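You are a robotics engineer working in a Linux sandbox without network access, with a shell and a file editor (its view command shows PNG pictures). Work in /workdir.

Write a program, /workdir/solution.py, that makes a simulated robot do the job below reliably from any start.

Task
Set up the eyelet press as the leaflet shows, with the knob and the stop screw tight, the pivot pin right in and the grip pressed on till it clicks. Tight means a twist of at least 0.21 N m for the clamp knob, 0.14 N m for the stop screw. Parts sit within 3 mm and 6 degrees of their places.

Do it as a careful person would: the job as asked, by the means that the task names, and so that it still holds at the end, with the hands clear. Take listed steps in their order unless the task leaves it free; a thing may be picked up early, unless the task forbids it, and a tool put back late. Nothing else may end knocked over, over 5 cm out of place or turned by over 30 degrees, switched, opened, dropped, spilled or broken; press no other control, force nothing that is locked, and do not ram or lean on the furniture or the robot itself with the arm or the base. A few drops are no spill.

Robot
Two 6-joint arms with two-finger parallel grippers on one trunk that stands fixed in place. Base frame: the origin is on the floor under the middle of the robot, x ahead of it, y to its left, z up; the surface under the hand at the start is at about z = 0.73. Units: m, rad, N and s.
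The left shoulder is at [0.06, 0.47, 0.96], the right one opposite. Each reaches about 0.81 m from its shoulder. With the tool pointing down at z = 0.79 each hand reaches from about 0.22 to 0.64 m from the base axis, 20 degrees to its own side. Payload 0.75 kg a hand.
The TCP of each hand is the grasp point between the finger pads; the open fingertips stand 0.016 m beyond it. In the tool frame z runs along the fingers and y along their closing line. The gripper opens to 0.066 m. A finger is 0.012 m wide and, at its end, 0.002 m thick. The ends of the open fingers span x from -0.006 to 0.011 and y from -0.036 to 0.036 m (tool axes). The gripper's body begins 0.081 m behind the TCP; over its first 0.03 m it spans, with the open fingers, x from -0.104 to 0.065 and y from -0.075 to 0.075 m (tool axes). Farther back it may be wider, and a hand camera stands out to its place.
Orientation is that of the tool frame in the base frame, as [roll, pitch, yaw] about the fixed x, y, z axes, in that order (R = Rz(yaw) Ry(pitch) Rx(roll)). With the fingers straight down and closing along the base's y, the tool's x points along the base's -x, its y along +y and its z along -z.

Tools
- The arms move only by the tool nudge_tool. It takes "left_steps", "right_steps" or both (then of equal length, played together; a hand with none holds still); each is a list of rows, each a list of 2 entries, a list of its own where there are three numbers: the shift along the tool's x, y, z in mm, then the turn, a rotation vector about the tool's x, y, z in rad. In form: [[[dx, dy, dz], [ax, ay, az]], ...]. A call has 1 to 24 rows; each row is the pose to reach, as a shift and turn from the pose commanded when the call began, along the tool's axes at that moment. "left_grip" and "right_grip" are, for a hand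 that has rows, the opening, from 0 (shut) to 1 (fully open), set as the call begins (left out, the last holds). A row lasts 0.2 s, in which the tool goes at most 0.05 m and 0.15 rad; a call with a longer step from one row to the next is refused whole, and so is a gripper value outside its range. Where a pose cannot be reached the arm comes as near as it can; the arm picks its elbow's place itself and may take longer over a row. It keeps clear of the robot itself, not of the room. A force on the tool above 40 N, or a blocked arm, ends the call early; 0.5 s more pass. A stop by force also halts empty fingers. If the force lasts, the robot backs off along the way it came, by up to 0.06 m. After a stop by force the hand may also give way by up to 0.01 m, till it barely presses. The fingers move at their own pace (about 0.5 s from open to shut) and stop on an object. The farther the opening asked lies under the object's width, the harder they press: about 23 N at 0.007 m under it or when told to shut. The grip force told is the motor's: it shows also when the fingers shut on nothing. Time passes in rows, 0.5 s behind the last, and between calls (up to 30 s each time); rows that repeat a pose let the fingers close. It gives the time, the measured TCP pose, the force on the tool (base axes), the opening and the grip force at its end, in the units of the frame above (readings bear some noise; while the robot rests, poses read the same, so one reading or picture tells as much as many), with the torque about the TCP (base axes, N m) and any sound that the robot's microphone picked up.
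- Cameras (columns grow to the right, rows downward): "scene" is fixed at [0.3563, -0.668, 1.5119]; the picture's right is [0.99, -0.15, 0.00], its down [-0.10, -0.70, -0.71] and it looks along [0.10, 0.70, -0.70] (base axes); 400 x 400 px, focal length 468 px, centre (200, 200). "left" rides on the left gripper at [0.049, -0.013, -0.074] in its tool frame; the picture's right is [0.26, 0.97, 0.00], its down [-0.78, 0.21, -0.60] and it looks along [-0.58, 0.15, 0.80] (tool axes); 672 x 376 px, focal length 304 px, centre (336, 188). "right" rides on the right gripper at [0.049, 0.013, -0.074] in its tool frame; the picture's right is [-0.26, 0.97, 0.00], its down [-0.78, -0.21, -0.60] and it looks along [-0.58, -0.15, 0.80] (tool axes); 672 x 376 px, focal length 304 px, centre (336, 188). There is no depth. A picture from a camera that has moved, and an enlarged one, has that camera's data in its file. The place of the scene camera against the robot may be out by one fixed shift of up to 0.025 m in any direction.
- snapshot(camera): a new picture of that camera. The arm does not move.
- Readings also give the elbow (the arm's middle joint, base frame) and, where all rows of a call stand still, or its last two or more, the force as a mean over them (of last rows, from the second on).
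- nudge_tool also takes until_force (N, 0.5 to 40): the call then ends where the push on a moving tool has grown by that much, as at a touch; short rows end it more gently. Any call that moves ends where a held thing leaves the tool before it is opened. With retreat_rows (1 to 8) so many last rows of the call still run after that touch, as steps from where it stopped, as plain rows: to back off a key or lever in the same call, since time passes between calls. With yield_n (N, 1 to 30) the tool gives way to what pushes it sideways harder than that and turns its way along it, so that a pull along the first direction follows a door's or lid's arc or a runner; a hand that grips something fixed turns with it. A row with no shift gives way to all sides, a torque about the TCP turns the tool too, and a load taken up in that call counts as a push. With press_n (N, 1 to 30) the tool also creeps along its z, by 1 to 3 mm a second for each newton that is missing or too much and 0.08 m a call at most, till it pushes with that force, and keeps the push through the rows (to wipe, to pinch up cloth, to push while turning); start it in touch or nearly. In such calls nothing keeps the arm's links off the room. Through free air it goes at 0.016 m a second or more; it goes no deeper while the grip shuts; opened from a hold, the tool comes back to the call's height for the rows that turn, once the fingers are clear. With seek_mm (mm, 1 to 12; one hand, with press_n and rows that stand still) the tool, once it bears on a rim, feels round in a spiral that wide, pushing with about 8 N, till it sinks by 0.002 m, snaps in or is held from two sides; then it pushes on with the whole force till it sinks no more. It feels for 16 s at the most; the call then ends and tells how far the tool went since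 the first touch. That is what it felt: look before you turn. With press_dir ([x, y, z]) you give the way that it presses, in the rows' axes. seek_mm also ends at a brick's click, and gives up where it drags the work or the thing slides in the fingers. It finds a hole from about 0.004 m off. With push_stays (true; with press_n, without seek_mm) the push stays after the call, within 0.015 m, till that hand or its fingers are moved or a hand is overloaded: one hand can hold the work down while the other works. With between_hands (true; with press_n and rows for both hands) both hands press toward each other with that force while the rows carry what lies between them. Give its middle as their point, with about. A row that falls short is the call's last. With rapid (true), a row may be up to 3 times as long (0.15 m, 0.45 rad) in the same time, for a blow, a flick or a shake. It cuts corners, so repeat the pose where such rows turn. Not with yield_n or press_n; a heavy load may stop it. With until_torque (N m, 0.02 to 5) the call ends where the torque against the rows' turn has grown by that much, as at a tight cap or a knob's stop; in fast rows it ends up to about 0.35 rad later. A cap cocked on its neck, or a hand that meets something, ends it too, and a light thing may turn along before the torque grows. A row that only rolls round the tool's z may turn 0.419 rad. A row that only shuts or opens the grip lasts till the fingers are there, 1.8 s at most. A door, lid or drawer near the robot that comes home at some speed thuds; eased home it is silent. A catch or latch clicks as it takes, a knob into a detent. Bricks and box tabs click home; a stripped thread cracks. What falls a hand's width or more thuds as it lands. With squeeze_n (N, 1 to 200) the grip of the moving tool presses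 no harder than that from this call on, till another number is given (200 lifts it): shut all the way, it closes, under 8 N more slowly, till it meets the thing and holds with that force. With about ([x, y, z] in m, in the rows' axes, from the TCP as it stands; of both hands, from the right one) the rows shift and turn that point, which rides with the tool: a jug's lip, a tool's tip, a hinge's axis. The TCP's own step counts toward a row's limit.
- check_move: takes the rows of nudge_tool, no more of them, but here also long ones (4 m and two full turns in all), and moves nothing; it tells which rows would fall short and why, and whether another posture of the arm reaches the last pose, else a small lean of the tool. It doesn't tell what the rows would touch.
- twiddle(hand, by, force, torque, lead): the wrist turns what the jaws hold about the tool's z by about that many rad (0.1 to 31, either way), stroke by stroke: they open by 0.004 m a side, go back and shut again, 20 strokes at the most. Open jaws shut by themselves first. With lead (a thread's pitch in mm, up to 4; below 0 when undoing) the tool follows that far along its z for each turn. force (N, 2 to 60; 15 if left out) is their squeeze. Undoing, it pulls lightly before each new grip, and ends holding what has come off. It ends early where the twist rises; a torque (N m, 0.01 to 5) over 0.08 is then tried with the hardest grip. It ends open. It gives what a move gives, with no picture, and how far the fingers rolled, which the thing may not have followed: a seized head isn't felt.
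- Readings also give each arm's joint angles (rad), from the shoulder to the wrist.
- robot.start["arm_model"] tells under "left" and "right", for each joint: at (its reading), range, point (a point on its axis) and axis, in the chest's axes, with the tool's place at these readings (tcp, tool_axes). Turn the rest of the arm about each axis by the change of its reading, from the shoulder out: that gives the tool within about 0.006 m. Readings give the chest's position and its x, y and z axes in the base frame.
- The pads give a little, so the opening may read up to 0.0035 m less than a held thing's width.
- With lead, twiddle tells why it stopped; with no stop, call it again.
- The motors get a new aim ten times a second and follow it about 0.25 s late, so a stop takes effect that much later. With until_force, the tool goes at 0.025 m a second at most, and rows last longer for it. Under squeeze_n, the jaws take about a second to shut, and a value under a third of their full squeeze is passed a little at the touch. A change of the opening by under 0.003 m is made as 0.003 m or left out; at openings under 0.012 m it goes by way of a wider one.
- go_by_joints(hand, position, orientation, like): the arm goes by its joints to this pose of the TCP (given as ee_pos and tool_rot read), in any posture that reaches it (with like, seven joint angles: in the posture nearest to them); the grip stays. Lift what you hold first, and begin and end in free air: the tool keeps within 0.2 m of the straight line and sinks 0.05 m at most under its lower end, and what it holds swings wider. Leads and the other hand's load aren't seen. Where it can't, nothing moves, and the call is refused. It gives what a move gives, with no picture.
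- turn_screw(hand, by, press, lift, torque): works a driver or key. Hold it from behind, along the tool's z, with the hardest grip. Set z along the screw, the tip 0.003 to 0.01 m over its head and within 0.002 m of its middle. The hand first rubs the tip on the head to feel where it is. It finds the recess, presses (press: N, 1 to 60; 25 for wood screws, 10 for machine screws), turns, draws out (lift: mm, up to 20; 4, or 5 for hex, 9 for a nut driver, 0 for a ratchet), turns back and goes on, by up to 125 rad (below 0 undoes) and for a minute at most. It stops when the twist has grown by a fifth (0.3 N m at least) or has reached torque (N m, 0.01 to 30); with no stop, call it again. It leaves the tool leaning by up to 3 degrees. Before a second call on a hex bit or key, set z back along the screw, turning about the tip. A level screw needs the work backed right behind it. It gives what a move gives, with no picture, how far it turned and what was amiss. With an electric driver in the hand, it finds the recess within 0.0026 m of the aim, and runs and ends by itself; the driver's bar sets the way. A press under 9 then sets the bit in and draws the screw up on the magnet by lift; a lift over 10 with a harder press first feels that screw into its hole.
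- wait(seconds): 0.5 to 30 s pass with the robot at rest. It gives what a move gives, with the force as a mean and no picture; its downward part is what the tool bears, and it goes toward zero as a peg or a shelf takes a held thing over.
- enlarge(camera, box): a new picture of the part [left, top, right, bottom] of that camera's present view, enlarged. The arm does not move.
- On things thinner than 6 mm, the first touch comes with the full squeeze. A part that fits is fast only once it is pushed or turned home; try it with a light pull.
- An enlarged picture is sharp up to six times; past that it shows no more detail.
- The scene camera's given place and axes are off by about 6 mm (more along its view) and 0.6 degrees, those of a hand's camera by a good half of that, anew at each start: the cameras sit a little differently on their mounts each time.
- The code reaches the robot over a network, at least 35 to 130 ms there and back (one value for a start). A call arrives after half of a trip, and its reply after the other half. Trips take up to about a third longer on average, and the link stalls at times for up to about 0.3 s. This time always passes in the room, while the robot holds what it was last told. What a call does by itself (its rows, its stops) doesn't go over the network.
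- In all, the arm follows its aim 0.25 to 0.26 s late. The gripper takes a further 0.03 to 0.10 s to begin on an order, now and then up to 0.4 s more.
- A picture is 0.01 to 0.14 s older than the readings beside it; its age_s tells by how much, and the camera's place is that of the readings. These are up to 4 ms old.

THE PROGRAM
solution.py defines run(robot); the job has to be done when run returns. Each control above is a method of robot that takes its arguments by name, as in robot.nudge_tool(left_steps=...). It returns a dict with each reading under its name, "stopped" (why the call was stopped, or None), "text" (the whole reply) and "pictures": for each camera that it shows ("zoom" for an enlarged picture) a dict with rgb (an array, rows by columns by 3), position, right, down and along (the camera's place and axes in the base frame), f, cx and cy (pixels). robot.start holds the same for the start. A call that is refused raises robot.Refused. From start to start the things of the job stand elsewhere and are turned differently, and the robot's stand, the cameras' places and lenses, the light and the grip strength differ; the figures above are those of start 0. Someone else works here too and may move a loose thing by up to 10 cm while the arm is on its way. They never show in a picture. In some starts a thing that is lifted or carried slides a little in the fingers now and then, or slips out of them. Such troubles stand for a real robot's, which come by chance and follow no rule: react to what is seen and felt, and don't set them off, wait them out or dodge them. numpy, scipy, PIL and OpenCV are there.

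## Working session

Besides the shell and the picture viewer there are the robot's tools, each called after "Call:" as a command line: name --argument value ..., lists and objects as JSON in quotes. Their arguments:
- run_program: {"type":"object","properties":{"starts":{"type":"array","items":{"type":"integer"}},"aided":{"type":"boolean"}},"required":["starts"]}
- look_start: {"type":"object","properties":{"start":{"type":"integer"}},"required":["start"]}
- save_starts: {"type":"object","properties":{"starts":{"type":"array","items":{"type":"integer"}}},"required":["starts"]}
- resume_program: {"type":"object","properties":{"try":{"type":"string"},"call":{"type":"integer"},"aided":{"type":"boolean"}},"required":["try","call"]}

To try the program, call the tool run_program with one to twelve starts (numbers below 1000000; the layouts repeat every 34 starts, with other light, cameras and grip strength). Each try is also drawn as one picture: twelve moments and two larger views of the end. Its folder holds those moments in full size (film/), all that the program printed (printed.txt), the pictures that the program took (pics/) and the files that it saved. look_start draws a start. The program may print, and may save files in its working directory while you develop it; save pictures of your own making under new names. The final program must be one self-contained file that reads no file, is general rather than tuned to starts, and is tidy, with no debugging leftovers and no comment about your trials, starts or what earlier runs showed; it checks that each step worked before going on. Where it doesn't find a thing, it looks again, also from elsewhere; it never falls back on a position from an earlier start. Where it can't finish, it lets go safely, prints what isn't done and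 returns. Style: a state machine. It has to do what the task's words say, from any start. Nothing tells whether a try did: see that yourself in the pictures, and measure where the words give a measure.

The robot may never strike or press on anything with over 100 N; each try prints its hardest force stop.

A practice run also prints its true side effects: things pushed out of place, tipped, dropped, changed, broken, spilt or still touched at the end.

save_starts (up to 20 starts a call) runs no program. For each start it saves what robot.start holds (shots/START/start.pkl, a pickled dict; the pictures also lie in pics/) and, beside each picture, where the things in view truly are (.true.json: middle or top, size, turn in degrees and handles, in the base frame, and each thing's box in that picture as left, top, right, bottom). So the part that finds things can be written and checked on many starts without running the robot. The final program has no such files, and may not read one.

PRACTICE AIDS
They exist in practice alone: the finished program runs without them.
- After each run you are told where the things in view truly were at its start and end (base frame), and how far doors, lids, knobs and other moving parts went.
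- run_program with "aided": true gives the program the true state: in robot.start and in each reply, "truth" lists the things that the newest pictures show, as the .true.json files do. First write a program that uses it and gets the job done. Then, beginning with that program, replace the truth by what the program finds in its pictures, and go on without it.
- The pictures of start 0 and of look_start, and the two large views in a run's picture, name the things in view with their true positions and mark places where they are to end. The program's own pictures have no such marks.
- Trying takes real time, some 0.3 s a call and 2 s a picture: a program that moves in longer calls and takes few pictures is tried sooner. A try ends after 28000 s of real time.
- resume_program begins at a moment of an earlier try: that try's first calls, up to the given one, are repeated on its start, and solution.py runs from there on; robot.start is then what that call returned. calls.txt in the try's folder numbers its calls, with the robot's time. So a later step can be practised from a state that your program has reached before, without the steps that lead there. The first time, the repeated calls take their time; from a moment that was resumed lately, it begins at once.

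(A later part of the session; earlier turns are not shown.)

```bash
cd /workdir && cat src/g_arm.py src/h_find.py
```

```text
# -------------------------------------------------------------------- arms

OPEN = 0.066
PINCH = np.array([0.002, 0, 0.008])
PARKED = np.array([-0.5, -0.5, 2.0, 0.0, 1.6, 0.0])
# A joint rests off its command by: a constant, a share of its load, its friction, and friction that grows with the load.
LAG = np.array([[0, 0, 4, 0], [4, 2.6, 11, 1.4], [0, 2.2, 4, 1.8], [0, 8, 4.5, 3], [0, 6, 6, 2], [0, 0, 5, 0]]) * MM
LAG_SPREAD = np.array([[1, 0, 1, 0], [3, 0.7, 3, 0.4], [4, 1.5, 3, 0.8], [1, 3, 1, 2], [1, 4, 1, 2], [1, 1, 1, 1]]) * MM
STIFFNESS = np.array([90, 135, 200, 40, 80, 14])
LAG_NOISE = np.array([1.3, 1.7, 2.2, 3.5, 3.0, 3.5]) * MM


class Trouble(Exception):
    """A step did not go as planned."""


def joint_load(hand, q):
    """Torque of the arm's own weight about each joint."""
    P, axes, T = joint_frames(hand, q)
    torque = np.zeros(6)
    for last, mass, centre in ((2, 0.8, 0.3 * P[1] + 0.7 * P[2]), (3, 0.75, (P[2] + P[4]) / 2),
                               (5, 0.12, P[4] + 0.045 * T[:3, 2]), (6, 0.7, apply(T, (-0.012, 0, -0.11)))):
        torque[:last] += 9.81 * mass * np.cross(centre - P[:last], axes[:last])[:, 2]
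    return torque


def lag_terms(hand, q, way):
    load = joint_load(hand, q)
    return np.c_[np.ones(6), load, -way, -way * np.abs(load)]


class Arm:
    """One arm. It is told true joint angles and leads its soft joints by as much as they lag."""

    def __init__(self, robot, hand, calibration):
        self.robot, self.hand, self.calibration = robot, hand, calibration
        self.lag, self.doubt = LAG.copy(), np.array([np.diag(s ** 2) for s in LAG_SPREAD])
        self.way, self.command, self.opening = np.zeros(6), None, OPEN
        self.q = np.delete(robot.start[hand + "_joint angles"], 2)
        self.read(robot.start)
        self.aim = self.q

    def read(self, reply):
        self.reply, self.width = reply, round(float(reply[self.hand + "_grip_width"]), 4)
        R = Rotation.from_euler("xyz", reply[self.hand + "_tool_rot"]).as_matrix()
        self.q = np.delete(reply[self.hand + "_joint angles"], 2)
        self.read_pose(pose(R, reply[self.hand + "_ee_pos"]))

    def read_pose(self, T):
        q = inverse(self.hand, T, self.q)
        if q is not None and np.abs(q - self.q).max() < 0.2:
            self.q = q

    def angles(self):
        return self.calibration.true_angles(self.hand, self.q)

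    def tool(self):
        return forward(self.hand, self.angles())

    def camera(self):
        return self.tool() @ self.calibration.mount[self.hand]

    def jump(self, command):
        """Sets the motors' command outright."""
        T = forward(self.hand, command)
        self.read(self.robot.go_by_joints(hand=self.hand, position=T[:3, 3].tolist(), like=np.insert(command, 2, 0).tolist(),
                                          orientation=Rotation.from_matrix(T[:3, :3]).as_euler("xyz").tolist()))
        self.command, self.aim, self.way = command, self.q, np.zeros(6)

    def relax(self):
        """Commands the arm to where it is, so that it presses on nothing."""
        self.jump(self.q - (lag_terms(self.hand, self.q, np.zeros(6)) * self.lag).sum(1))

    def send(self, commands, **options):
        """Plays motor commands as rows; tells why they were cut short, if they were."""
        if self.command is None:
            self.relax()
        poses, last = [], self.command
        for command in commands:
            d, w = gap(forward(self.hand, last), forward(self.hand, command))
            n = int(max(norm(d) / 0.045, norm(w) / 0.135)) + 1
            poses += list(np.linspace(last, command, n + 1)[1:])
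            last = command
        for first in range(0, len(poses), 24):
            back, batch = inv(forward(self.hand, self.command)), poses[first:first + 24]
            steps = [back @ forward(self.hand, q) for q in batch]
            rows = [[(T[:3, 3] / MM).tolist(), rotvec(T[:3, :3]).tolist()] for T in steps]
            self.read(self.robot.nudge_tool(**{self.hand + "_steps": rows, self.hand + "_grip": self.opening / OPEN}, **options))
            self.command = batch[-1]
            reason = self.reply["stopped"]
            if reason:
                self.relax()
                return reason
        return None

    def follow(self, path, pace=0.035, free=True, push=(0, 0, 0), **options):
        """Goes through true postures, so far a row; a free move, one that touches nothing, teaches the lag."""
        start = self.q if free else self.aim
        commands, last = [], start
        for posture in path:
            posture = self.calibration.motor_angles(self.hand, posture)
            n = int(norm((posture - last) * [0.5, 0.55, 0.45, 0.28, 0.3, 0.28]) / pace) + 1
            for k, q in enumerate(np.linspace(last, posture, n + 1)[1:]):
                way = np.clip(self.way + (posture - last) / n / LAG_NOISE, -1, 1)
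                if np.abs(way - self.way)[:3].max() > 1 and norm(posture - last) / n > 0.006:
                    here = q - (posture - last) / n
                    commands.append(here - (lag_terms(self.hand, here, 0.8 * way) * self.lag).sum(1))
                self.way = way
                commands.append(q - (lag_terms(self.hand, q, way) * self.lag).sum(1))
            last = posture
        before = commands[-2] if len(commands) > 1 else self.command if self.command is not None else commands[-1]
        points, axes, T = joint_frames(self.hand, last)
        end = commands.pop() + np.dot(push, twists(points, axes, apply(T, PINCH))[:3]) / STIFFNESS
        self.aim = last
        reason = self.send(commands + [before + (end - before) * s for s in (0.6, 0.88, 1, 1)], **options)
        if free and reason:
            raise Trouble("the " + self.hand + " arm was stopped: " + str(reason))
        if free:
            self.learn(norm(last - start))
        return reason

    def learn(self, travel):
        terms = lag_terms(self.hand, self.q, self.way)
        for j in range(6):
            self.doubt[j, 0, 0] += (LAG_SPREAD[j, 0] * (0.35 + min(travel, 1))) ** 2
            gain = self.doubt[j] @ terms[j] / (terms[j] @ self.doubt[j] @ terms[j] + LAG_NOISE[j] ** 2)
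            self.lag[j] += gain * np.clip(self.q[j] - self.aim[j], -0.015, 0.015)
            self.doubt[j] -= np.outer(gain, terms[j] @ self.doubt[j])
        self.lag = np.clip(self.lag, LAG - 5 * LAG_SPREAD, LAG + 5 * LAG_SPREAD)

    def postures(self, poses, start=None):
        """True joint angles along straight lines through the poses."""
        q = self.calibration.true_angles(self.hand, self.aim) if start is None else start
        path, last = [], forward(self.hand, q)
        for T in poses:
            d, w = gap(last, T)
            n = int(max(norm(d) / 0.015, norm(w) / 0.1)) + 1
            for i in range(1, n + 1):
                ahead = inverse(self.hand, blend(last, T, i / n), q)
                if ahead is None or np.abs(ahead - q).max() > 0.9 or not comfortable(ahead, -0.08):
                    raise Trouble("the " + self.hand + " arm cannot follow a line")
                path.append(q := ahead)
            last = T
        return path

    def line(self, *poses, pace=0.008, free=True, **options):
        return self.follow(self.postures(poses, self.angles() if free else None), pace, free, **options)

    def settle(self, T, point=(0, 0, 0.008), limit=0.0006, tries=5):
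        """Repeats a move until a point of the tool is within limit (one, or one for each base axis) of its place."""
        for _ in range(tries):
            if norm((apply(T, point) - apply(self.tool(), point)) / limit) < 1 and norm(gap(T, self.tool())[1]) < DEG:
                return
            self.line(T)

    def grip(self, opening, squeeze=200):
        if self.command is None:
            self.relax()
        self.opening = min(opening, OPEN)
        self.send([self.command] * 3, squeeze_n=squeeze)


# ----------------------------------------------------------- finding things

# How each thing may rest: the tilt of its z from the vertical, its turns about that z, and the step of heading to try.
RESTS = {"rack": [(0, (0,), 5)], "rest": [(0, (0,), 5)], "spring": [(0, (0,), 45), (90, (0, 90, 180, 270), 15)],
         "screw": [(90, (0,), 12), (180, (0,), 360), (70, (0,), 15)], "shoe": [(0, (0,), 7.5)],
         "knob": [(90, (0, 22), 12), (180, (0, 15, 30), 360), (69, (0,), 15)], "pin": [(85, (0,), 12), (180, (0,), 360)],
         "grip": [(90, (0,), 10), (0, (0,), 360)], "ram": [(86, (0,), 7.5), (180, (0,), 360)], "lever": [(90, (0, 90), 5)],
         "die": [(0, (0,), 360), (157, (0,), 45), (90, (0,), 20), (62, (0,), 20)]}
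SPINS = {"spring": (0, 90, 180, 270), "knob": (0, 15, 30)}
TOPS = {"rack": 0.012, "rest": 0.012, "shoe": 0.01, "press": 0.014}
LEVEL = np.array([[0, 0, 1.0], [0, -1, 0], [1, 0, 0]])
STOWED = {"ram": ("rack", pose(None, (-0.028, 0.0625, 0.012))), "lever": ("rest", pose(LEVEL, (-0.088, 0.04, 0.032))),
          "pin": ("rest", pose(rot(-EZ * 90 * DEG) @ LEVEL, (-0.06, -0.01, 0.025))),
          "grip": ("rest", pose(LEVEL, (0.013, -0.03, 0.029)))}
# The least and most brightness, redness and yellowness of each thing.
STEEL, BLACK = ((-0.9, 0.9), (-0.22, 0.25), (-0.22, 0.4)), ((-3, -0.1), (-0.25, 0.2), (-0.25, 0.25))
WOOD = ((-0.9, 0.7), (0.12, 0.5), (0.15, 0.6))
TINTS = {"rack": WOOD, "rest": WOOD, "shoe": ((-3, 0.2),) + BLACK[1:], "die": STEEL, "knob": BLACK, "ram": STEEL,
         "screw": ((-2, 1), (0.05, 0.6), (0.55, 3)), "spring": ((-2, 0.6), (0.3, 3), (-0.4, 0.35)),
         "pin": ((-2, 1), (0.5, 3), (0.4, 3)), "grip": BLACK, "lever": STEEL}


def tints(rgb, neutral):
    """Brightness, redness and yellowness of pixels, as logarithms against the bench's colour."""
    r, g, b = np.moveaxis(np.log((np.asarray(rgb, np.float32) + 6) / (neutral + 6)), -1, 0)
    return (r + g + b) / 3, r - g, g - b


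def bench_colour(view):
    """The commonest pale colour in the upper, free part of a picture."""
    pixels = cv2.resize(view.rgb[:200], None, fx=0.125, fy=0.125, interpolation=cv2.INTER_AREA).reshape(-1, 3)
    level, red, yellow = tints(pixels, np.array([90, 98, 108], np.float32))
    place = np.c_[level * 0.25, red, yellow]
    crowd = np.exp(-cdist(place, place, "sqeuclidean") / 0.004).sum(1)
    return pixels[(crowd * np.exp(-(red ** 2 + yellow ** 2) / 0.05 - np.minimum(level + 0.5, 0) ** 2 / 0.1)).argmax()].astype(np.float32)


def darker(view):
    """Mask of the pixels that are darker than their surroundings."""
    grey = cv2.blur(view.rgb[..., 1], (3, 3))
    return grey < 0.84 * cv2.medianBlur(np.where(view.fingers(), np.uint8(np.median(grey[:150])), grey), 81)


def blobs(mask, least, close=3):
    """Centre and area of each patch of a mask, the largest first."""
    mask = cv2.morphologyEx(mask.astype(np.uint8), cv2.MORPH_CLOSE, np.ones((close, close), np.uint8))
    _, _, stats, centres = cv2.connectedComponentsWithStats(mask)
    return sorted(((c, s[4]) for c, s in zip(centres[1:], stats[1:]) if s[4] >= least), key=lambda b: -b[1])


def slid(view, shape, T, reach, others=(), blur=2.0, most=200):
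    """Score and pose of a shape after it is swung about the camera to where its edges match best."""
    score, shift, _ = view.slide(shape, T, reach, others, blur, most)
    uv = view.project(apply(T, shape.middle))[0]
    return score, turned(T, swing(unit(view.rays(uv)), unit(view.rays(uv + shift))), view.T[:3, 3])


def on_workplace(P):
    """Which points, in the press's frame, lie on the stretch of bench that belongs to this job."""
    return (P[..., 0] > -0.31) & (P[..., 0] < 0.19) & (np.abs(P[..., 1]) < 0.5)


def best_of(scored, n):
    return [item[1] for item in sorted(scored, key=lambda item: -item[0])[:n]]


def lowest(name, T):
    return apply(T, np.vstack(SHAPES[name].pieces))[:, 2].min()


def middle(name, T):
    return apply(T, SHAPES[name].middle)


def laid(name, R, spot):
    """The pose of a thing that is turned by R and rests on the bench with its middle over a spot."""
    T = pose(R, np.r_[spot[:2], 0] - R @ SHAPES[name].middle)
    return shifted(T, EZ * (BENCH_Z - lowest(name, T)))


def rest_turns(name):
    return [rot(EZ * yaw * DEG) @ rot(EY * tilt * DEG) @ rot(EZ * spin * DEG)
            for tilt, spins, step in RESTS[name] for spin in spins for yaw in np.arange(0, 360, step)]


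def tinted(name, rgb, neutral):
    """Mask of the pixels that have a thing's colour."""
    return np.all([(t > low) & (t < high) for t, (low, high) in zip(tints(rgb, neutral), TINTS[name])], axis=0)


def colour_share(name, T, view, neutral):
    """The share of a thing's place in a picture that has its colour."""
    inside = view.cover([(SHAPES[name], T)]) & ~view.fingers()
    return float(tinted(name, view.rgb[inside], neutral).mean()) if inside.any() else 0.0


def merit(fit):
    return fit.support * min(1, fit.count / 120) ** 0.5


def looseness(name, T, shift, height, tilt):
    """What is known of a resting thing's pose; its heading is freer than its tilt, and coils and flutes may lie any way."""
    cover = np.linalg.inv(spread((shift, shift, height), (tilt, tilt, max(tilt, 0.12))))
    spin = np.r_[0, 0, 0, T[:3, 2]] * (0.6 if name in SPINS else 0)
    return np.linalg.inv(cover + np.outer(spin, spin))


def floor_under(point, others):
    """The height of the bench, or of the flat top that lies on it, under a point."""
    tops = {SHAPES[name]: top for name, top in TOPS.items()}
    return BENCH_Z + max([0] + [tops[shape] for shape, T in others
                                if shape in tops and shape.distance(apply(inv(T), [[*point[:2], BENCH_Z + 0.005]]))[0] < 0.001])


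def recognise(name, view, uv, reach, others):
    """The best fit of a thing that rests, any way up, within reach (m) of where a pixel points."""
    shape, spot = SHAPES[name], view.on_level(uv, BENCH_Z + 0.015)
    rough = view.crop(spot, shape.radius + reach + 0.01, np.clip(42 / shape.radius, 600, 2200))
    pixels = int(reach * rough.f / rough.project(spot)[1])
    guesses, fits = [], []
    for R in rest_turns(name):
        T = laid(name, R, spot)
        score, shift, _ = rough.slide(shape, T, pixels, [o for o in others if o[0] not in map(SHAPES.get, TOPS)], 1.6, 100)
        centre = middle(name, T)
        aim = rough.project(centre)[0] + shift
        height = centre[2] + floor_under(rough.on_level(aim, centre[2] + 0.008), others) - BENCH_Z
        guesses.append((score, shifted(T, rough.on_level(aim, height) - centre)))
    for G in best_of(guesses, 5):
        for height, tilt, favour in ((0.0005, 0.006, 1.15), (0.006, 0.002 / shape.radius, 1))[:1 if name in BOARDS else 2]:
            prior = looseness(name, G, 0.012, height, tilt)
            T = fit_edges(shape, G, [rough], prior, others, (4, 3, 2, 1.2), most=200).T
            fit = fit_edges(shape, T, [view], prior, others, (3, 2), G, 400)
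            fit = fit_edges(shape, fit.T, [view], looseness(name, G, 0.004, 0.002, 0.0006 / shape.radius), others, (1.6, 1.3), most=400)
            fits.append((merit(fit) * fit.count ** 0.1 * favour, fit))
    return best_of(fits, 1)[0]


def oddities(view, known, press):
    """Pixels round which a picture shows edges of all directions that no known thing explains, the clearest first."""
    small = [(shape, T) for shape, T in known if shape not in (SHAPES["rack"], SHAPES["rest"], SHAPES["press"], SHAPES["shoe"])]
    explained = (view.fingers(5) | view.cover(small, 3)).astype(np.uint8)
    for shape, T in known:
        if len(shape.P):
            for u, v in np.rint(view.project(apply(T, shape.P[view.samples(shape, T, most=3000)]))[0]).astype(int):
                cv2.circle(explained, (u, v), 3, 1, -1)
    maps = np.array([cv2.GaussianBlur(m * m * (1 - explained), (0, 0), 6) for m in view.maps()])
    odd = np.sqrt(maps[:4] * maps[4:]).sum(0)
    v, u = np.nonzero((odd >= cv2.dilate(odd, np.ones((19, 19), np.uint8))) & (odd > 0.012))
    uv = np.c_[u, v][np.argsort(-odd[v, u])].astype(float)
    spots = view.on_level(uv, BENCH_Z + 0.015)
    return uv[on_workplace(apply(inv(press), spots)) & (np.linalg.norm(spots - view.T[:3, 3], axis=1) < 0.52)]


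def loosened(info, shift, turn):
    """What is left of the knowledge of a pose when so much doubt is added."""
    return np.linalg.inv(np.linalg.inv(info + spread(0.1, 1.0)) + np.linalg.inv(spread(shift, turn)))


def fused(new, old):
    """Two fits of one thing made into one, or the new one alone where they disagree."""
    difference = np.concatenate(gap(new.T, old.T))
    step = np.linalg.solve(new.info + old.info, old.info @ difference)
    if step @ new.info @ difference > 60:
        return new
    return Fit(nudged(new.T, step), new.info + old.info, new.support, new.count)
```

```bash
cd /workdir && cat src/i_sight.py
```

```text
# ----------------------------------------------------------------- looking

GAZE = unit([0, -0.22, 1])
MIDDLE = np.array([0.46, 0.02, BENCH_Z])


def camera_pose(picture):
    axes = np.c_[picture["right"], picture["down"], picture["along"]]
    return pose(Rotation.from_matrix(axes).as_matrix(), picture["position"])


def nearer_hand(point):
    return "left" if point[1] > 0 else "right"


class Cell:
    """The two arms, and what is known about the things before them."""

    def __init__(self, robot):
        self.robot, self.calibration = robot, Calibration()
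        self.arms = {hand: Arm(robot, hand, self.calibration) for hand in HANDS}
        self.things, self.certainty, self.held, self.neutral = {}, {}, {}, {}
        self.rng, self.dead_ends = np.random.default_rng(0), []

    def obstacles(self, without=()):
        known = dict(self.things)
        if self.calibration.press is None:
            known["unknown"] = pose(None, MIDDLE)
        else:
            known["press"] = self.calibration.press
        return [(SHAPES[name], T) for name, T in known.items() if name not in without]

    def held_points(self, hand):
        if hand not in self.held:
            return None
        name, T = self.held[hand]
        return apply(T, SHAPES[name].P[::len(SHAPES[name].P) // 120])

    def space(self, hand, without=(), alone=False):
        other = self.arms[OTHER[hand]]
        rival = None if alone else body_balls(other.hand, other.angles(), other.width, self.held_points(other.hand))
        return Space(hand, self.obstacles(without), self.arms[hand].width, self.held_points(hand), rival)

    def travel(self, hand, q, margin=0.025):
        """Takes an arm to a posture through free space."""
        path = self.space(hand).route(self.arms[hand].angles(), q, margin)
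        if path is None:
            raise Trouble("the " + hand + " arm finds no free way")
        self.arms[hand].follow(path)

    def park(self, hand):
        if norm(self.arms[hand].angles() - PARKED) > 0.2:
            self.travel(hand, PARKED)

    def look(self, hand, point=None, radius=0.05):
        """A picture from a hand's camera, enlarged round a point if one is given."""
        arm = self.arms[hand]
        if point is None:
            picture = self.robot.snapshot(camera=hand)["pictures"][hand]
        else:
            lens = self.robot.start["pictures"][hand]
            size, c = np.array(lens["rgb"].shape[1::-1]), apply(inv(arm.camera()), point)
            depth = max(c[2], 0.02)
            span = np.rint(size * np.clip(2 * radius * lens["f"] / depth / size[1], 1 / 6, 1))
            corner = np.clip(np.rint(np.array([lens["cx"], lens["cy"]]) + lens["f"] * c[:2] / depth - span / 2), 0, size - span)
            picture = self.robot.enlarge(camera=hand, box=np.r_[corner, corner + span].astype(int).tolist())["pictures"]["zoom"]
        arm.read_pose(camera_pose(picture) @ inv(CAMERA[hand]))
        return View(picture, arm.camera(), [(jaws_shape(arm.width), inv(self.calibration.mount[hand]))])

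    def screens(self, hand, without=()):
        """Everything that may stand between a hand's camera and what it looks at."""
        other = self.arms[OTHER[hand]]
        held = [(SHAPES[name], self.arms[h].tool() @ T) for h, (name, T) in self.held.items() if name not in without]
        solid = self.obstacles(tuple(without) + ("unknown", "clutter", "backdrop"))
        return solid + held + [(jaws_shape(other.width), other.tool()), (SHAPES["palm"], other.tool())]

    def vantage(self, hand, point, distance, side=EZ, firmness=3.0, without=(), room=0.035):
        """A posture from which the hand's camera sees a point, as nearly as may be from that side."""
        mount, here, options = self.calibration.mount[hand], self.arms[hand].angles(), []
        for _ in range(1500):
            R = tool_axes(heading(point - SHOULDER[hand]) + self.rng.uniform(-1.7, 1.7), self.rng.uniform(-0.6, 1.6))
            R = R @ rot(EZ * self.rng.normal() * 0.8)
            sight, stretch = R @ mount[:3, :3] @ GAZE, self.rng.uniform(-0.1, 0.9) ** 3
            q = inverse(hand, pose(R, point - R @ mount[:3, 3] - sight * distance * (1 + stretch)))
            if comfortable(q, 0.05):
                options.append((firmness * norm(sight + unit(side)) + 2 * stretch + 0.25 * norm(q - here), q))
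        space, screens = self.space(hand), self.screens(hand, without)
        around = point + np.vstack([np.eye(3), -np.eye(3)[:2]]) * 0.006
        for _, q in sorted(options, key=lambda option: option[0]):
            eye = (forward(hand, q) @ mount)[:3, 3]
            if space.room(q) > room and not any(s.hides(apply(inv(T), around), apply(inv(T), eye), 0).any() for s, T in screens):
                return q
        return None

    def visit(self, hand, *args, **options):
        q = self.vantage(hand, *args, **options)
        if q is not None:
            self.travel(hand, q)
        return q is not None

    def measure_mount(self, hand, views):
        """Finds where the camera sits on the hand from how it sees the fingers."""
        jaws = jaws_shape(self.arms[hand].width)
        views = [view.moved(CAMERA[hand], ()) for view in views]
        starts = [pose(None, d) for d in itertools.product(np.arange(-10, 11, 2) * MM, repeat=3)]
        starts = best_of([(views[-1].match(jaws, T, blur=4), T) for T in starts], 8)
        fit = max((fit_edges(jaws, T, views[-2:], spread(0.008, 0.005), (), (7, 4, 2), UPRIGHT, 200) for T in starts),
                  key=lambda f: f.support)
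        fit = fit_edges(jaws, fit.T, views, spread(0.008, 0.006), (), (2, 1.5, 1), UPRIGHT)
        if fit.support > 0.45:
            self.calibration.mount[hand] = inv(fit.T) @ CAMERA[hand]
            self.calibration.mount_seen[hand] = (self.calibration.mount[hand], spread(0.0003, 0.004))
        note("mount", hand, fit.support, fit.T[:3, 3] / MM)

    def search_press(self, hand, view):
        """Tries the press on each large blue patch of a picture."""
        press, fits = SHAPES["press"], [Fit(UPRIGHT)]
        _, red, yellow = tints(cv2.blur(view.rgb, (3, 3)), self.neutral[hand])
        for centre, _ in blobs((red < -0.2) & (yellow < -0.08), 250)[:3]:
            spot, guesses = view.on_level(centre, BENCH_Z + 0.045), []
            if norm(spot - MIDDLE) < 0.45:
                for yaw in np.arange(-64, 73, 8) * DEG:
                    R = rot(EZ * yaw)
                    guesses.append(slid(view, press, pose(R, spot - R @ (-0.005, 0.025, 0.045)), 30))
                fits += [fit_edges(press, T, [view], spread(0.02, 0.08), (), (8, 6, 4, 3, 2, 1.5, 1), most=400)
                         for T in best_of(guesses, 5)]
        return max(fits, key=lambda f: f.support * min(1, f.count / 200))

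    def sight_press(self, hand, views, rough=False):
        """Fits the press in pictures taken from one posture and so corrects the calibration and the pictures' pose."""
        arm, press, T = self.arms[hand], SHAPES["press"], self.calibration.press
        others = self.screens(hand, ["press"])
        fit = fit_edges(press, T, views[:1], spread(0.003, 0.012), others, (5, 3, 2), most=400)
        if rough or fit.support < 0.55:
            eye, axis = views[0].T[:3, 3], views[0].T[:3, 2]
            guesses = [slid(views[0], press, shifted(turned(T, axis * roll * DEG, eye), axis * depth), 55 if rough else 25, others, 2.5)
                       for roll in ((-7.5, -5, -2.5, 0, 2.5, 5, 7.5) if rough else (0,)) for depth in (-0.01, 0, 0.01)]
            fit = max([fit] + [fit_edges(press, G, views[:1], spread(0.02, 0.08), others, (8, 6, 4, 3, 2), most=400)
                               for G in best_of(guesses, 4 if rough else 2)], key=lambda f: f.support)
        fit = fit_edges(press, fit.T, views, spread(0.005, 0.03), others, (2.5, 1.5, 1))
        good = fit.support > 0.5 and fit.count > 100
        note("press", hand, fit.support, fit.count, (apply(fit.T, (0, 0, 0.08)) - apply(T, (0, 0, 0.08))) / MM)
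        show("press", views[0], [(press, fit.T)], others, not good)
        if good:
            self.calibration.add(hand, arm.q, views[0].T, fit)
            for view in views:
                view.T = arm.camera()
        return good

    def find_press(self, hand):
        """Looks down on the bench from high up until the press is made out."""
        views = []
        for x, y in ((0, 0), (0, -0.15), (0, 0.15), (-0.1, 0), (0.08, 0)):
            spot = MIDDLE + (x, y, 0) if self.calibration.press is None else self.calibration.press[:3, 3] + (x / 2, y / 2, 0)
            if self.visit(hand, spot, 0.44, (-0.35, -0.15 * SIDE[hand], 1), without=["press"]):
                views.append(self.look(hand))
                self.neutral[hand] = bench_colour(views[-1])
                self.measure_mount(hand, views[-2:])
                view = views[-1].moved(self.arms[hand].camera(), [(jaws_shape(OPEN), inv(self.calibration.mount[hand]))])
                fit = self.search_press(hand, view)
                note("search", hand, fit.support, fit.count)
                show("search", view, [(SHAPES["press"], fit.T)])
                if fit.support > 0.52 and fit.count > 150:
                    self.calibration.add(hand, self.arms[hand].q, view.T, fit)
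                    return
        raise Trouble("the press was not found")

    def calibrate(self, hand):
        """Views the press from several sides, from afar at first."""
        seen, views = 0, []
        for distance, side in ((0.4, (-0.8, 0.5, 1)), (0.36, (0, 0.6, 1)), (0.33, (-0.7, -0.3, 1)), (0.28, (-0.1, 0, 1)),
                               (0.26, (-0.2, 1.2, 1)), (0.24, (-1.2, 0.8, 1)), (0.24, (-1.1, -0.3, 1))):
            spot = apply(self.calibration.press, (-0.01, 0.01, 0.07))
            if self.visit(hand, spot, distance, np.multiply(side, (1, -SIDE[hand], 1)), without=["press"], room=0.045):
                views.append(self.look(hand))
                seen += self.sight_press(hand, views[-1:], rough=seen < 3)
        if seen < 4:
            raise Trouble("the " + hand + " camera does not make out the press")
        self.measure_mount(hand, views[-5:])
        self.calibration.solve()

    def roam(self, centre, spread_by):
        """Yields hands and their pictures, each aimed at the part of the bench that has been seen least so far."""
        cells = np.array([(x, y, BENCH_Z + 0.018) for x in np.arange(0.16, 0.76, 0.02) for y in np.arange(-0.56, 0.62, 0.02)])
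        local = apply(inv(self.calibration.press), cells)
        cells = cells[on_workplace(local) & (SHAPES["press"].distance(local) > 0)]
        want = np.exp(-0.5 * (np.linalg.norm((cells - centre)[:, :2], axis=1) / spread_by) ** 2)
        near = np.exp(-0.5 * (cdist(cells, cells) / 0.07) ** 2).astype(np.float32)
        while True:
            k = (near @ want).argmax()
            hand = nearer_hand(cells[k] + self.rng.uniform(-0.04, 0.04))
            self.park(OTHER[hand])
            away = unit((cells[k] - self.calibration.press[:3, 3]) * (1, 1, 0))
            want *= 1 - 0.3 * near[k]
            if self.visit(hand, cells[k], 0.34, EZ + 0.2 * away + self.rng.normal(size=3) * 0.15, without=SHAPES):
                view = self.look(hand)
                close = np.linalg.norm(cells - view.T[:3, 3], axis=1) < 0.47
                want[close & view.open_to(cells, self.screens(hand, self.things), 0.004)] *= 0.15
                yield hand, view

    def record(self, name, fit):
        """Keeps a sight of a resting thing, joined with the last one and set down on what it lies on."""
        fit = Fit(fit.T, loosened(fit.info, 0.0003, 0.004), fit.support, fit.count)
        if name in self.things and name in self.certainty:
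            fit = fused(fit, Fit(self.things[name], loosened(self.certainty[name], 0.001, 0.008)))
        T, centre = fit.T, middle(name, fit.T)
        for axis in T[:3, :3].T[::-1][:3 if name in ("shoe", "lever") + BOARDS else 1]:
            square = EZ * np.sign(axis[2]) if abs(axis[2]) > 0.7 else unit(axis * (1, 1, 0))
            turn = swing(axis, square)
            if norm(turn) < (8 * DEG if abs(axis[2]) > 0.7 and name in TURNED else 2 * DEG):
                T = turned(T, turn, centre)
                if abs(axis[2]) > 0.7:
                    break
        fall = floor_under(centre, self.obstacles([name])) - lowest(name, T)
        cover = np.linalg.inv(fit.info)
        if abs(fall) < 0.002 + min(2 * math.sqrt(cover[2, 2]), 0.004) or name in BOARDS:
            T = shifted(T, cover[:3, 2] / (cover[2, 2] + 0.0002 ** 2) * fall)
        note("record", name, merit(fit), middle(name, T) / MM, T[:3, 2], fall / MM)
        self.things[name], self.certainty[name] = T, fit.info

    def credible(self, hand, name, fit, view, least=0.5):
        """Whether a fit has the edges and the colour of a thing, and lies where a thing can lie."""
        centre = middle(name, fit.T)
        share = colour_share(name, fit.T, view, self.neutral[hand])
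        clash = any(shape.distance(apply(inv(T), [centre]))[0] < 0 for shape, T in self.obstacles((name, "clutter", "backdrop") + BOARDS))
        note("try", name, merit(fit), fit.count, share, clash, centre / MM, (lowest(name, fit.T) - BENCH_Z) / MM)
        return (merit(fit) > least and share > (0.2 if name == "pin" else 0.4) and (name in BOARDS or not clash)
                and -0.016 < lowest(name, fit.T) - BENCH_Z < 0.045)

    def leads(self, hand, view, name):
        """Pixels of a picture where something that is not yet known might be that thing."""
        press, found = self.calibration.press, []
        if TINTS[name] is not STEEL:
            known = self.screens(hand, () if name in BOARDS else BOARDS + ("press",))
            mask = tinted(name, cv2.blur(view.rgb, (3, 3)), self.neutral[hand]) & ~view.fingers() & ~view.cover(known, 2)
            mask &= darker(view) if name in ("knob", "grip", "shoe") else True
            area = (SHAPES[name].radius * view.f / (view.T[2, 3] - BENCH_Z)) ** 2
            found = [uv for uv, size in blobs(mask, 0.12 * area, 5) if size < 6 * area]
        if TINTS[name] is STEEL or name in ("shoe", "knob"):
            found += list(oddities(view, self.screens(hand), press)[:5])
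        spots = [view.on_level(uv, BENCH_Z + 0.015) for uv in found]
        return [spot for spot in spots if on_workplace(apply(inv(press), spot)) and norm(spot - view.T[:3, 3]) < 0.55][:7]

    def scan(self, hand, view, names):
        """Searches a picture for things, enlarging the small ones; gives (name, fit) pairs, the likeliest first."""
        others, enlarged, found = self.screens(hand), [], []
        for name in names:
            radius = SHAPES[name].radius
            for spot in self.leads(hand, view, name):
                if sum(norm(spot - place) < 0.015 for tried, place in self.dead_ends if tried == name) > 1:
                    continue
                close = view if radius > 0.03 else next((v for place, v in enlarged if norm(place - spot) < 0.01), None)
                if close is None:
                    close = self.look(hand, spot, 0.045)
                    enlarged.append((spot, close))
                fit = recognise(name, close, close.project(spot)[0], min(radius, 0.09), others)
                show(name + "_try", close, [(SHAPES[name], fit.T)], others)
                if self.credible(hand, name, fit, close, 0.42):
                    found.append((merit(fit), (name, fit)))
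                    if merit(fit) > 0.62:
                        break
                self.dead_ends.append((name, spot))
        return best_of(found, 12)

    def confirm(self, name, fit):
        """Goes to where a thing seemed to be and recognises it afresh."""
        shape, spot = SHAPES[name], middle(name, fit.T)
        hand = nearer_hand(spot)
        self.park(OTHER[hand])
        for _ in range(2):
            side = EZ + (0.3 if name in BOARDS else 0.7) * unit((SHOULDER[hand] - spot) * (1, 1, 0))
            if not self.visit(hand, spot, 0.2 + 1.4 * shape.radius, side, without=BOARDS + ("shoe",)):
                return False
            view, others = self.look(hand, spot, shape.radius * 1.3 + 0.02), self.screens(hand)
            rivals = [n for n in (BOARDS if name in BOARDS else [name]) if n not in self.things]
            name, fit = max(((n, recognise(n, view, view.project(spot)[0], 0.012 + shape.radius * 0.6, others)) for n in rivals),
                            key=lambda pair: merit(pair[1]))
            show(name + "_conf", view, [(SHAPES[name], fit.T)], others)
            if not self.credible(hand, name, fit, view, 0.45):
                return False
            spot = middle(name, fit.T)
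            if merit(fit) > 0.54 and view.open_to(apply(fit.T, SHAPES[name].P[::20])).mean() > 0.75:
                self.record(name, fit)
                for part, (board, T) in STOWED.items():
                    if board == name:
                        self.things.setdefault(part, self.things[name] @ T)
                return True
        return False

    def survey(self, names, centre, spread_by, views=14):
        """Looks about the bench, first round a centre, until the things are found; gives those that were not."""
        self.dead_ends = []
        pictures = itertools.islice(self.roam(centre, spread_by), views)
        while missing := [name for name in names if name not in self.things]:
            hand, view = next(pictures, (None, None))
            if view is None:
                break
            show("survey", view)
            for name, fit in self.scan(hand, view, missing):
                if name not in self.things:
                    self.confirm(name, fit)
        return missing

    def sharpen(self, hand, name):
        """Looks closely at a resting thing; tells whether it is still about where it was."""
        shape, T, others = SHAPES[name], self.things[name], self.screens(hand, [name])
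        view = self.look(hand, middle(name, T), shape.radius + 0.018)
        rough = view.crop(middle(name, T), shape.radius + 0.02, 2200)
        starts = [T @ pose(rot(EZ * a * DEG)) for a in SPINS.get(name, (0,))]
        fits = []
        for start in starts + [slid(rough, shape, S, 18, others)[1] for S in starts]:
            start = fit_edges(shape, start, [rough], looseness(name, start, 0.003, 0.002, 0.03), others, (4, 3, 2), most=300).T
            fits.append(fit_edges(shape, start, [view], looseness(name, start, 0.003, 0.002, 0.03), others, (3, 2, 1.3)))
        fit = max(fits, key=lambda f: merit(f) - 5 * norm(middle(name, f.T) - middle(name, T)))
        if merit(fit) < 0.62 and not (name in STOWED and merit(fit) > 0.45):
            again = recognise(name, view, view.project(middle(name, T))[0], 0.02, others)
            if merit(again) > merit(fit) + 0.07 and self.credible(hand, name, again, view):
                fit = again
        show("sharp_" + name, view, [(shape, fit.T)], others)
        if merit(fit) > 0.42:
            self.record(name, fit)
        return merit(fit) > 0.42

    def inspect(self, hand, view=None):
        """Measures how a part sits in the fingers; tells whether it was made out there."""
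        arm, (name, held) = self.arms[hand], self.held[hand]
        shape = SHAPES[name]
        view = view or self.look(hand, middle(name, arm.tool() @ held), shape.radius + 0.014)
        tool, others = arm.tool(), self.screens(hand, [name])

        def refit(T, widths):
            lever = np.eye(6)
            lever[:3, 3:] = np.cross(np.eye(3), apply(tool, PINCH) - T[:3, 3]).T
            prior = spread((0.003, 0.0006, 0.003), (0.03, 0.2, 0.03), tool[:3, :3])
            if name in SPINS:
                spin = np.r_[0, 0, 0, T[:3, 2]]
                prior = np.linalg.inv(np.linalg.inv(prior) + 0.4 * np.outer(spin, spin))
            return fit_edges(shape, T, [view], lever.T @ prior @ lever, others, widths, most=400)

        T = tool @ held
        fit = max((refit(T, widths) for widths in ((12, 7, 4, 2.5, 2), (4, 2.5, 2))), key=merit)
        if merit(fit) < 0.6:
            rough = view.crop(apply(tool, PINCH), 2 * shape.radius + 0.01, 2500)
            starts = [turned(T, tool[:3, 1] * a * DEG, apply(tool, PINCH)) for a in range(-90, 91, 5)]
            starts = best_of([slid(rough, shape, S, 20, others) for S in starts], 5)
            again = max((refit(S, (7, 4, 2.5, 2)) for S in starts), key=merit)
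            fit = again if merit(again) > merit(fit) + 0.03 else fit
        now = inv(tool) @ fit.T
        note("inspect", name, merit(fit), fit.count, (middle(name, now) - middle(name, held)) / MM, swing(held[:3, 2], now[:3, 2]) / DEG, arm.width / MM)
        show("held_" + name, view, [(shape, fit.T)], others)
        if merit(fit) > 0.35:
            self.held[hand], self.certainty[name] = (name, now), fit.info
        return merit(fit) > 0.35
```

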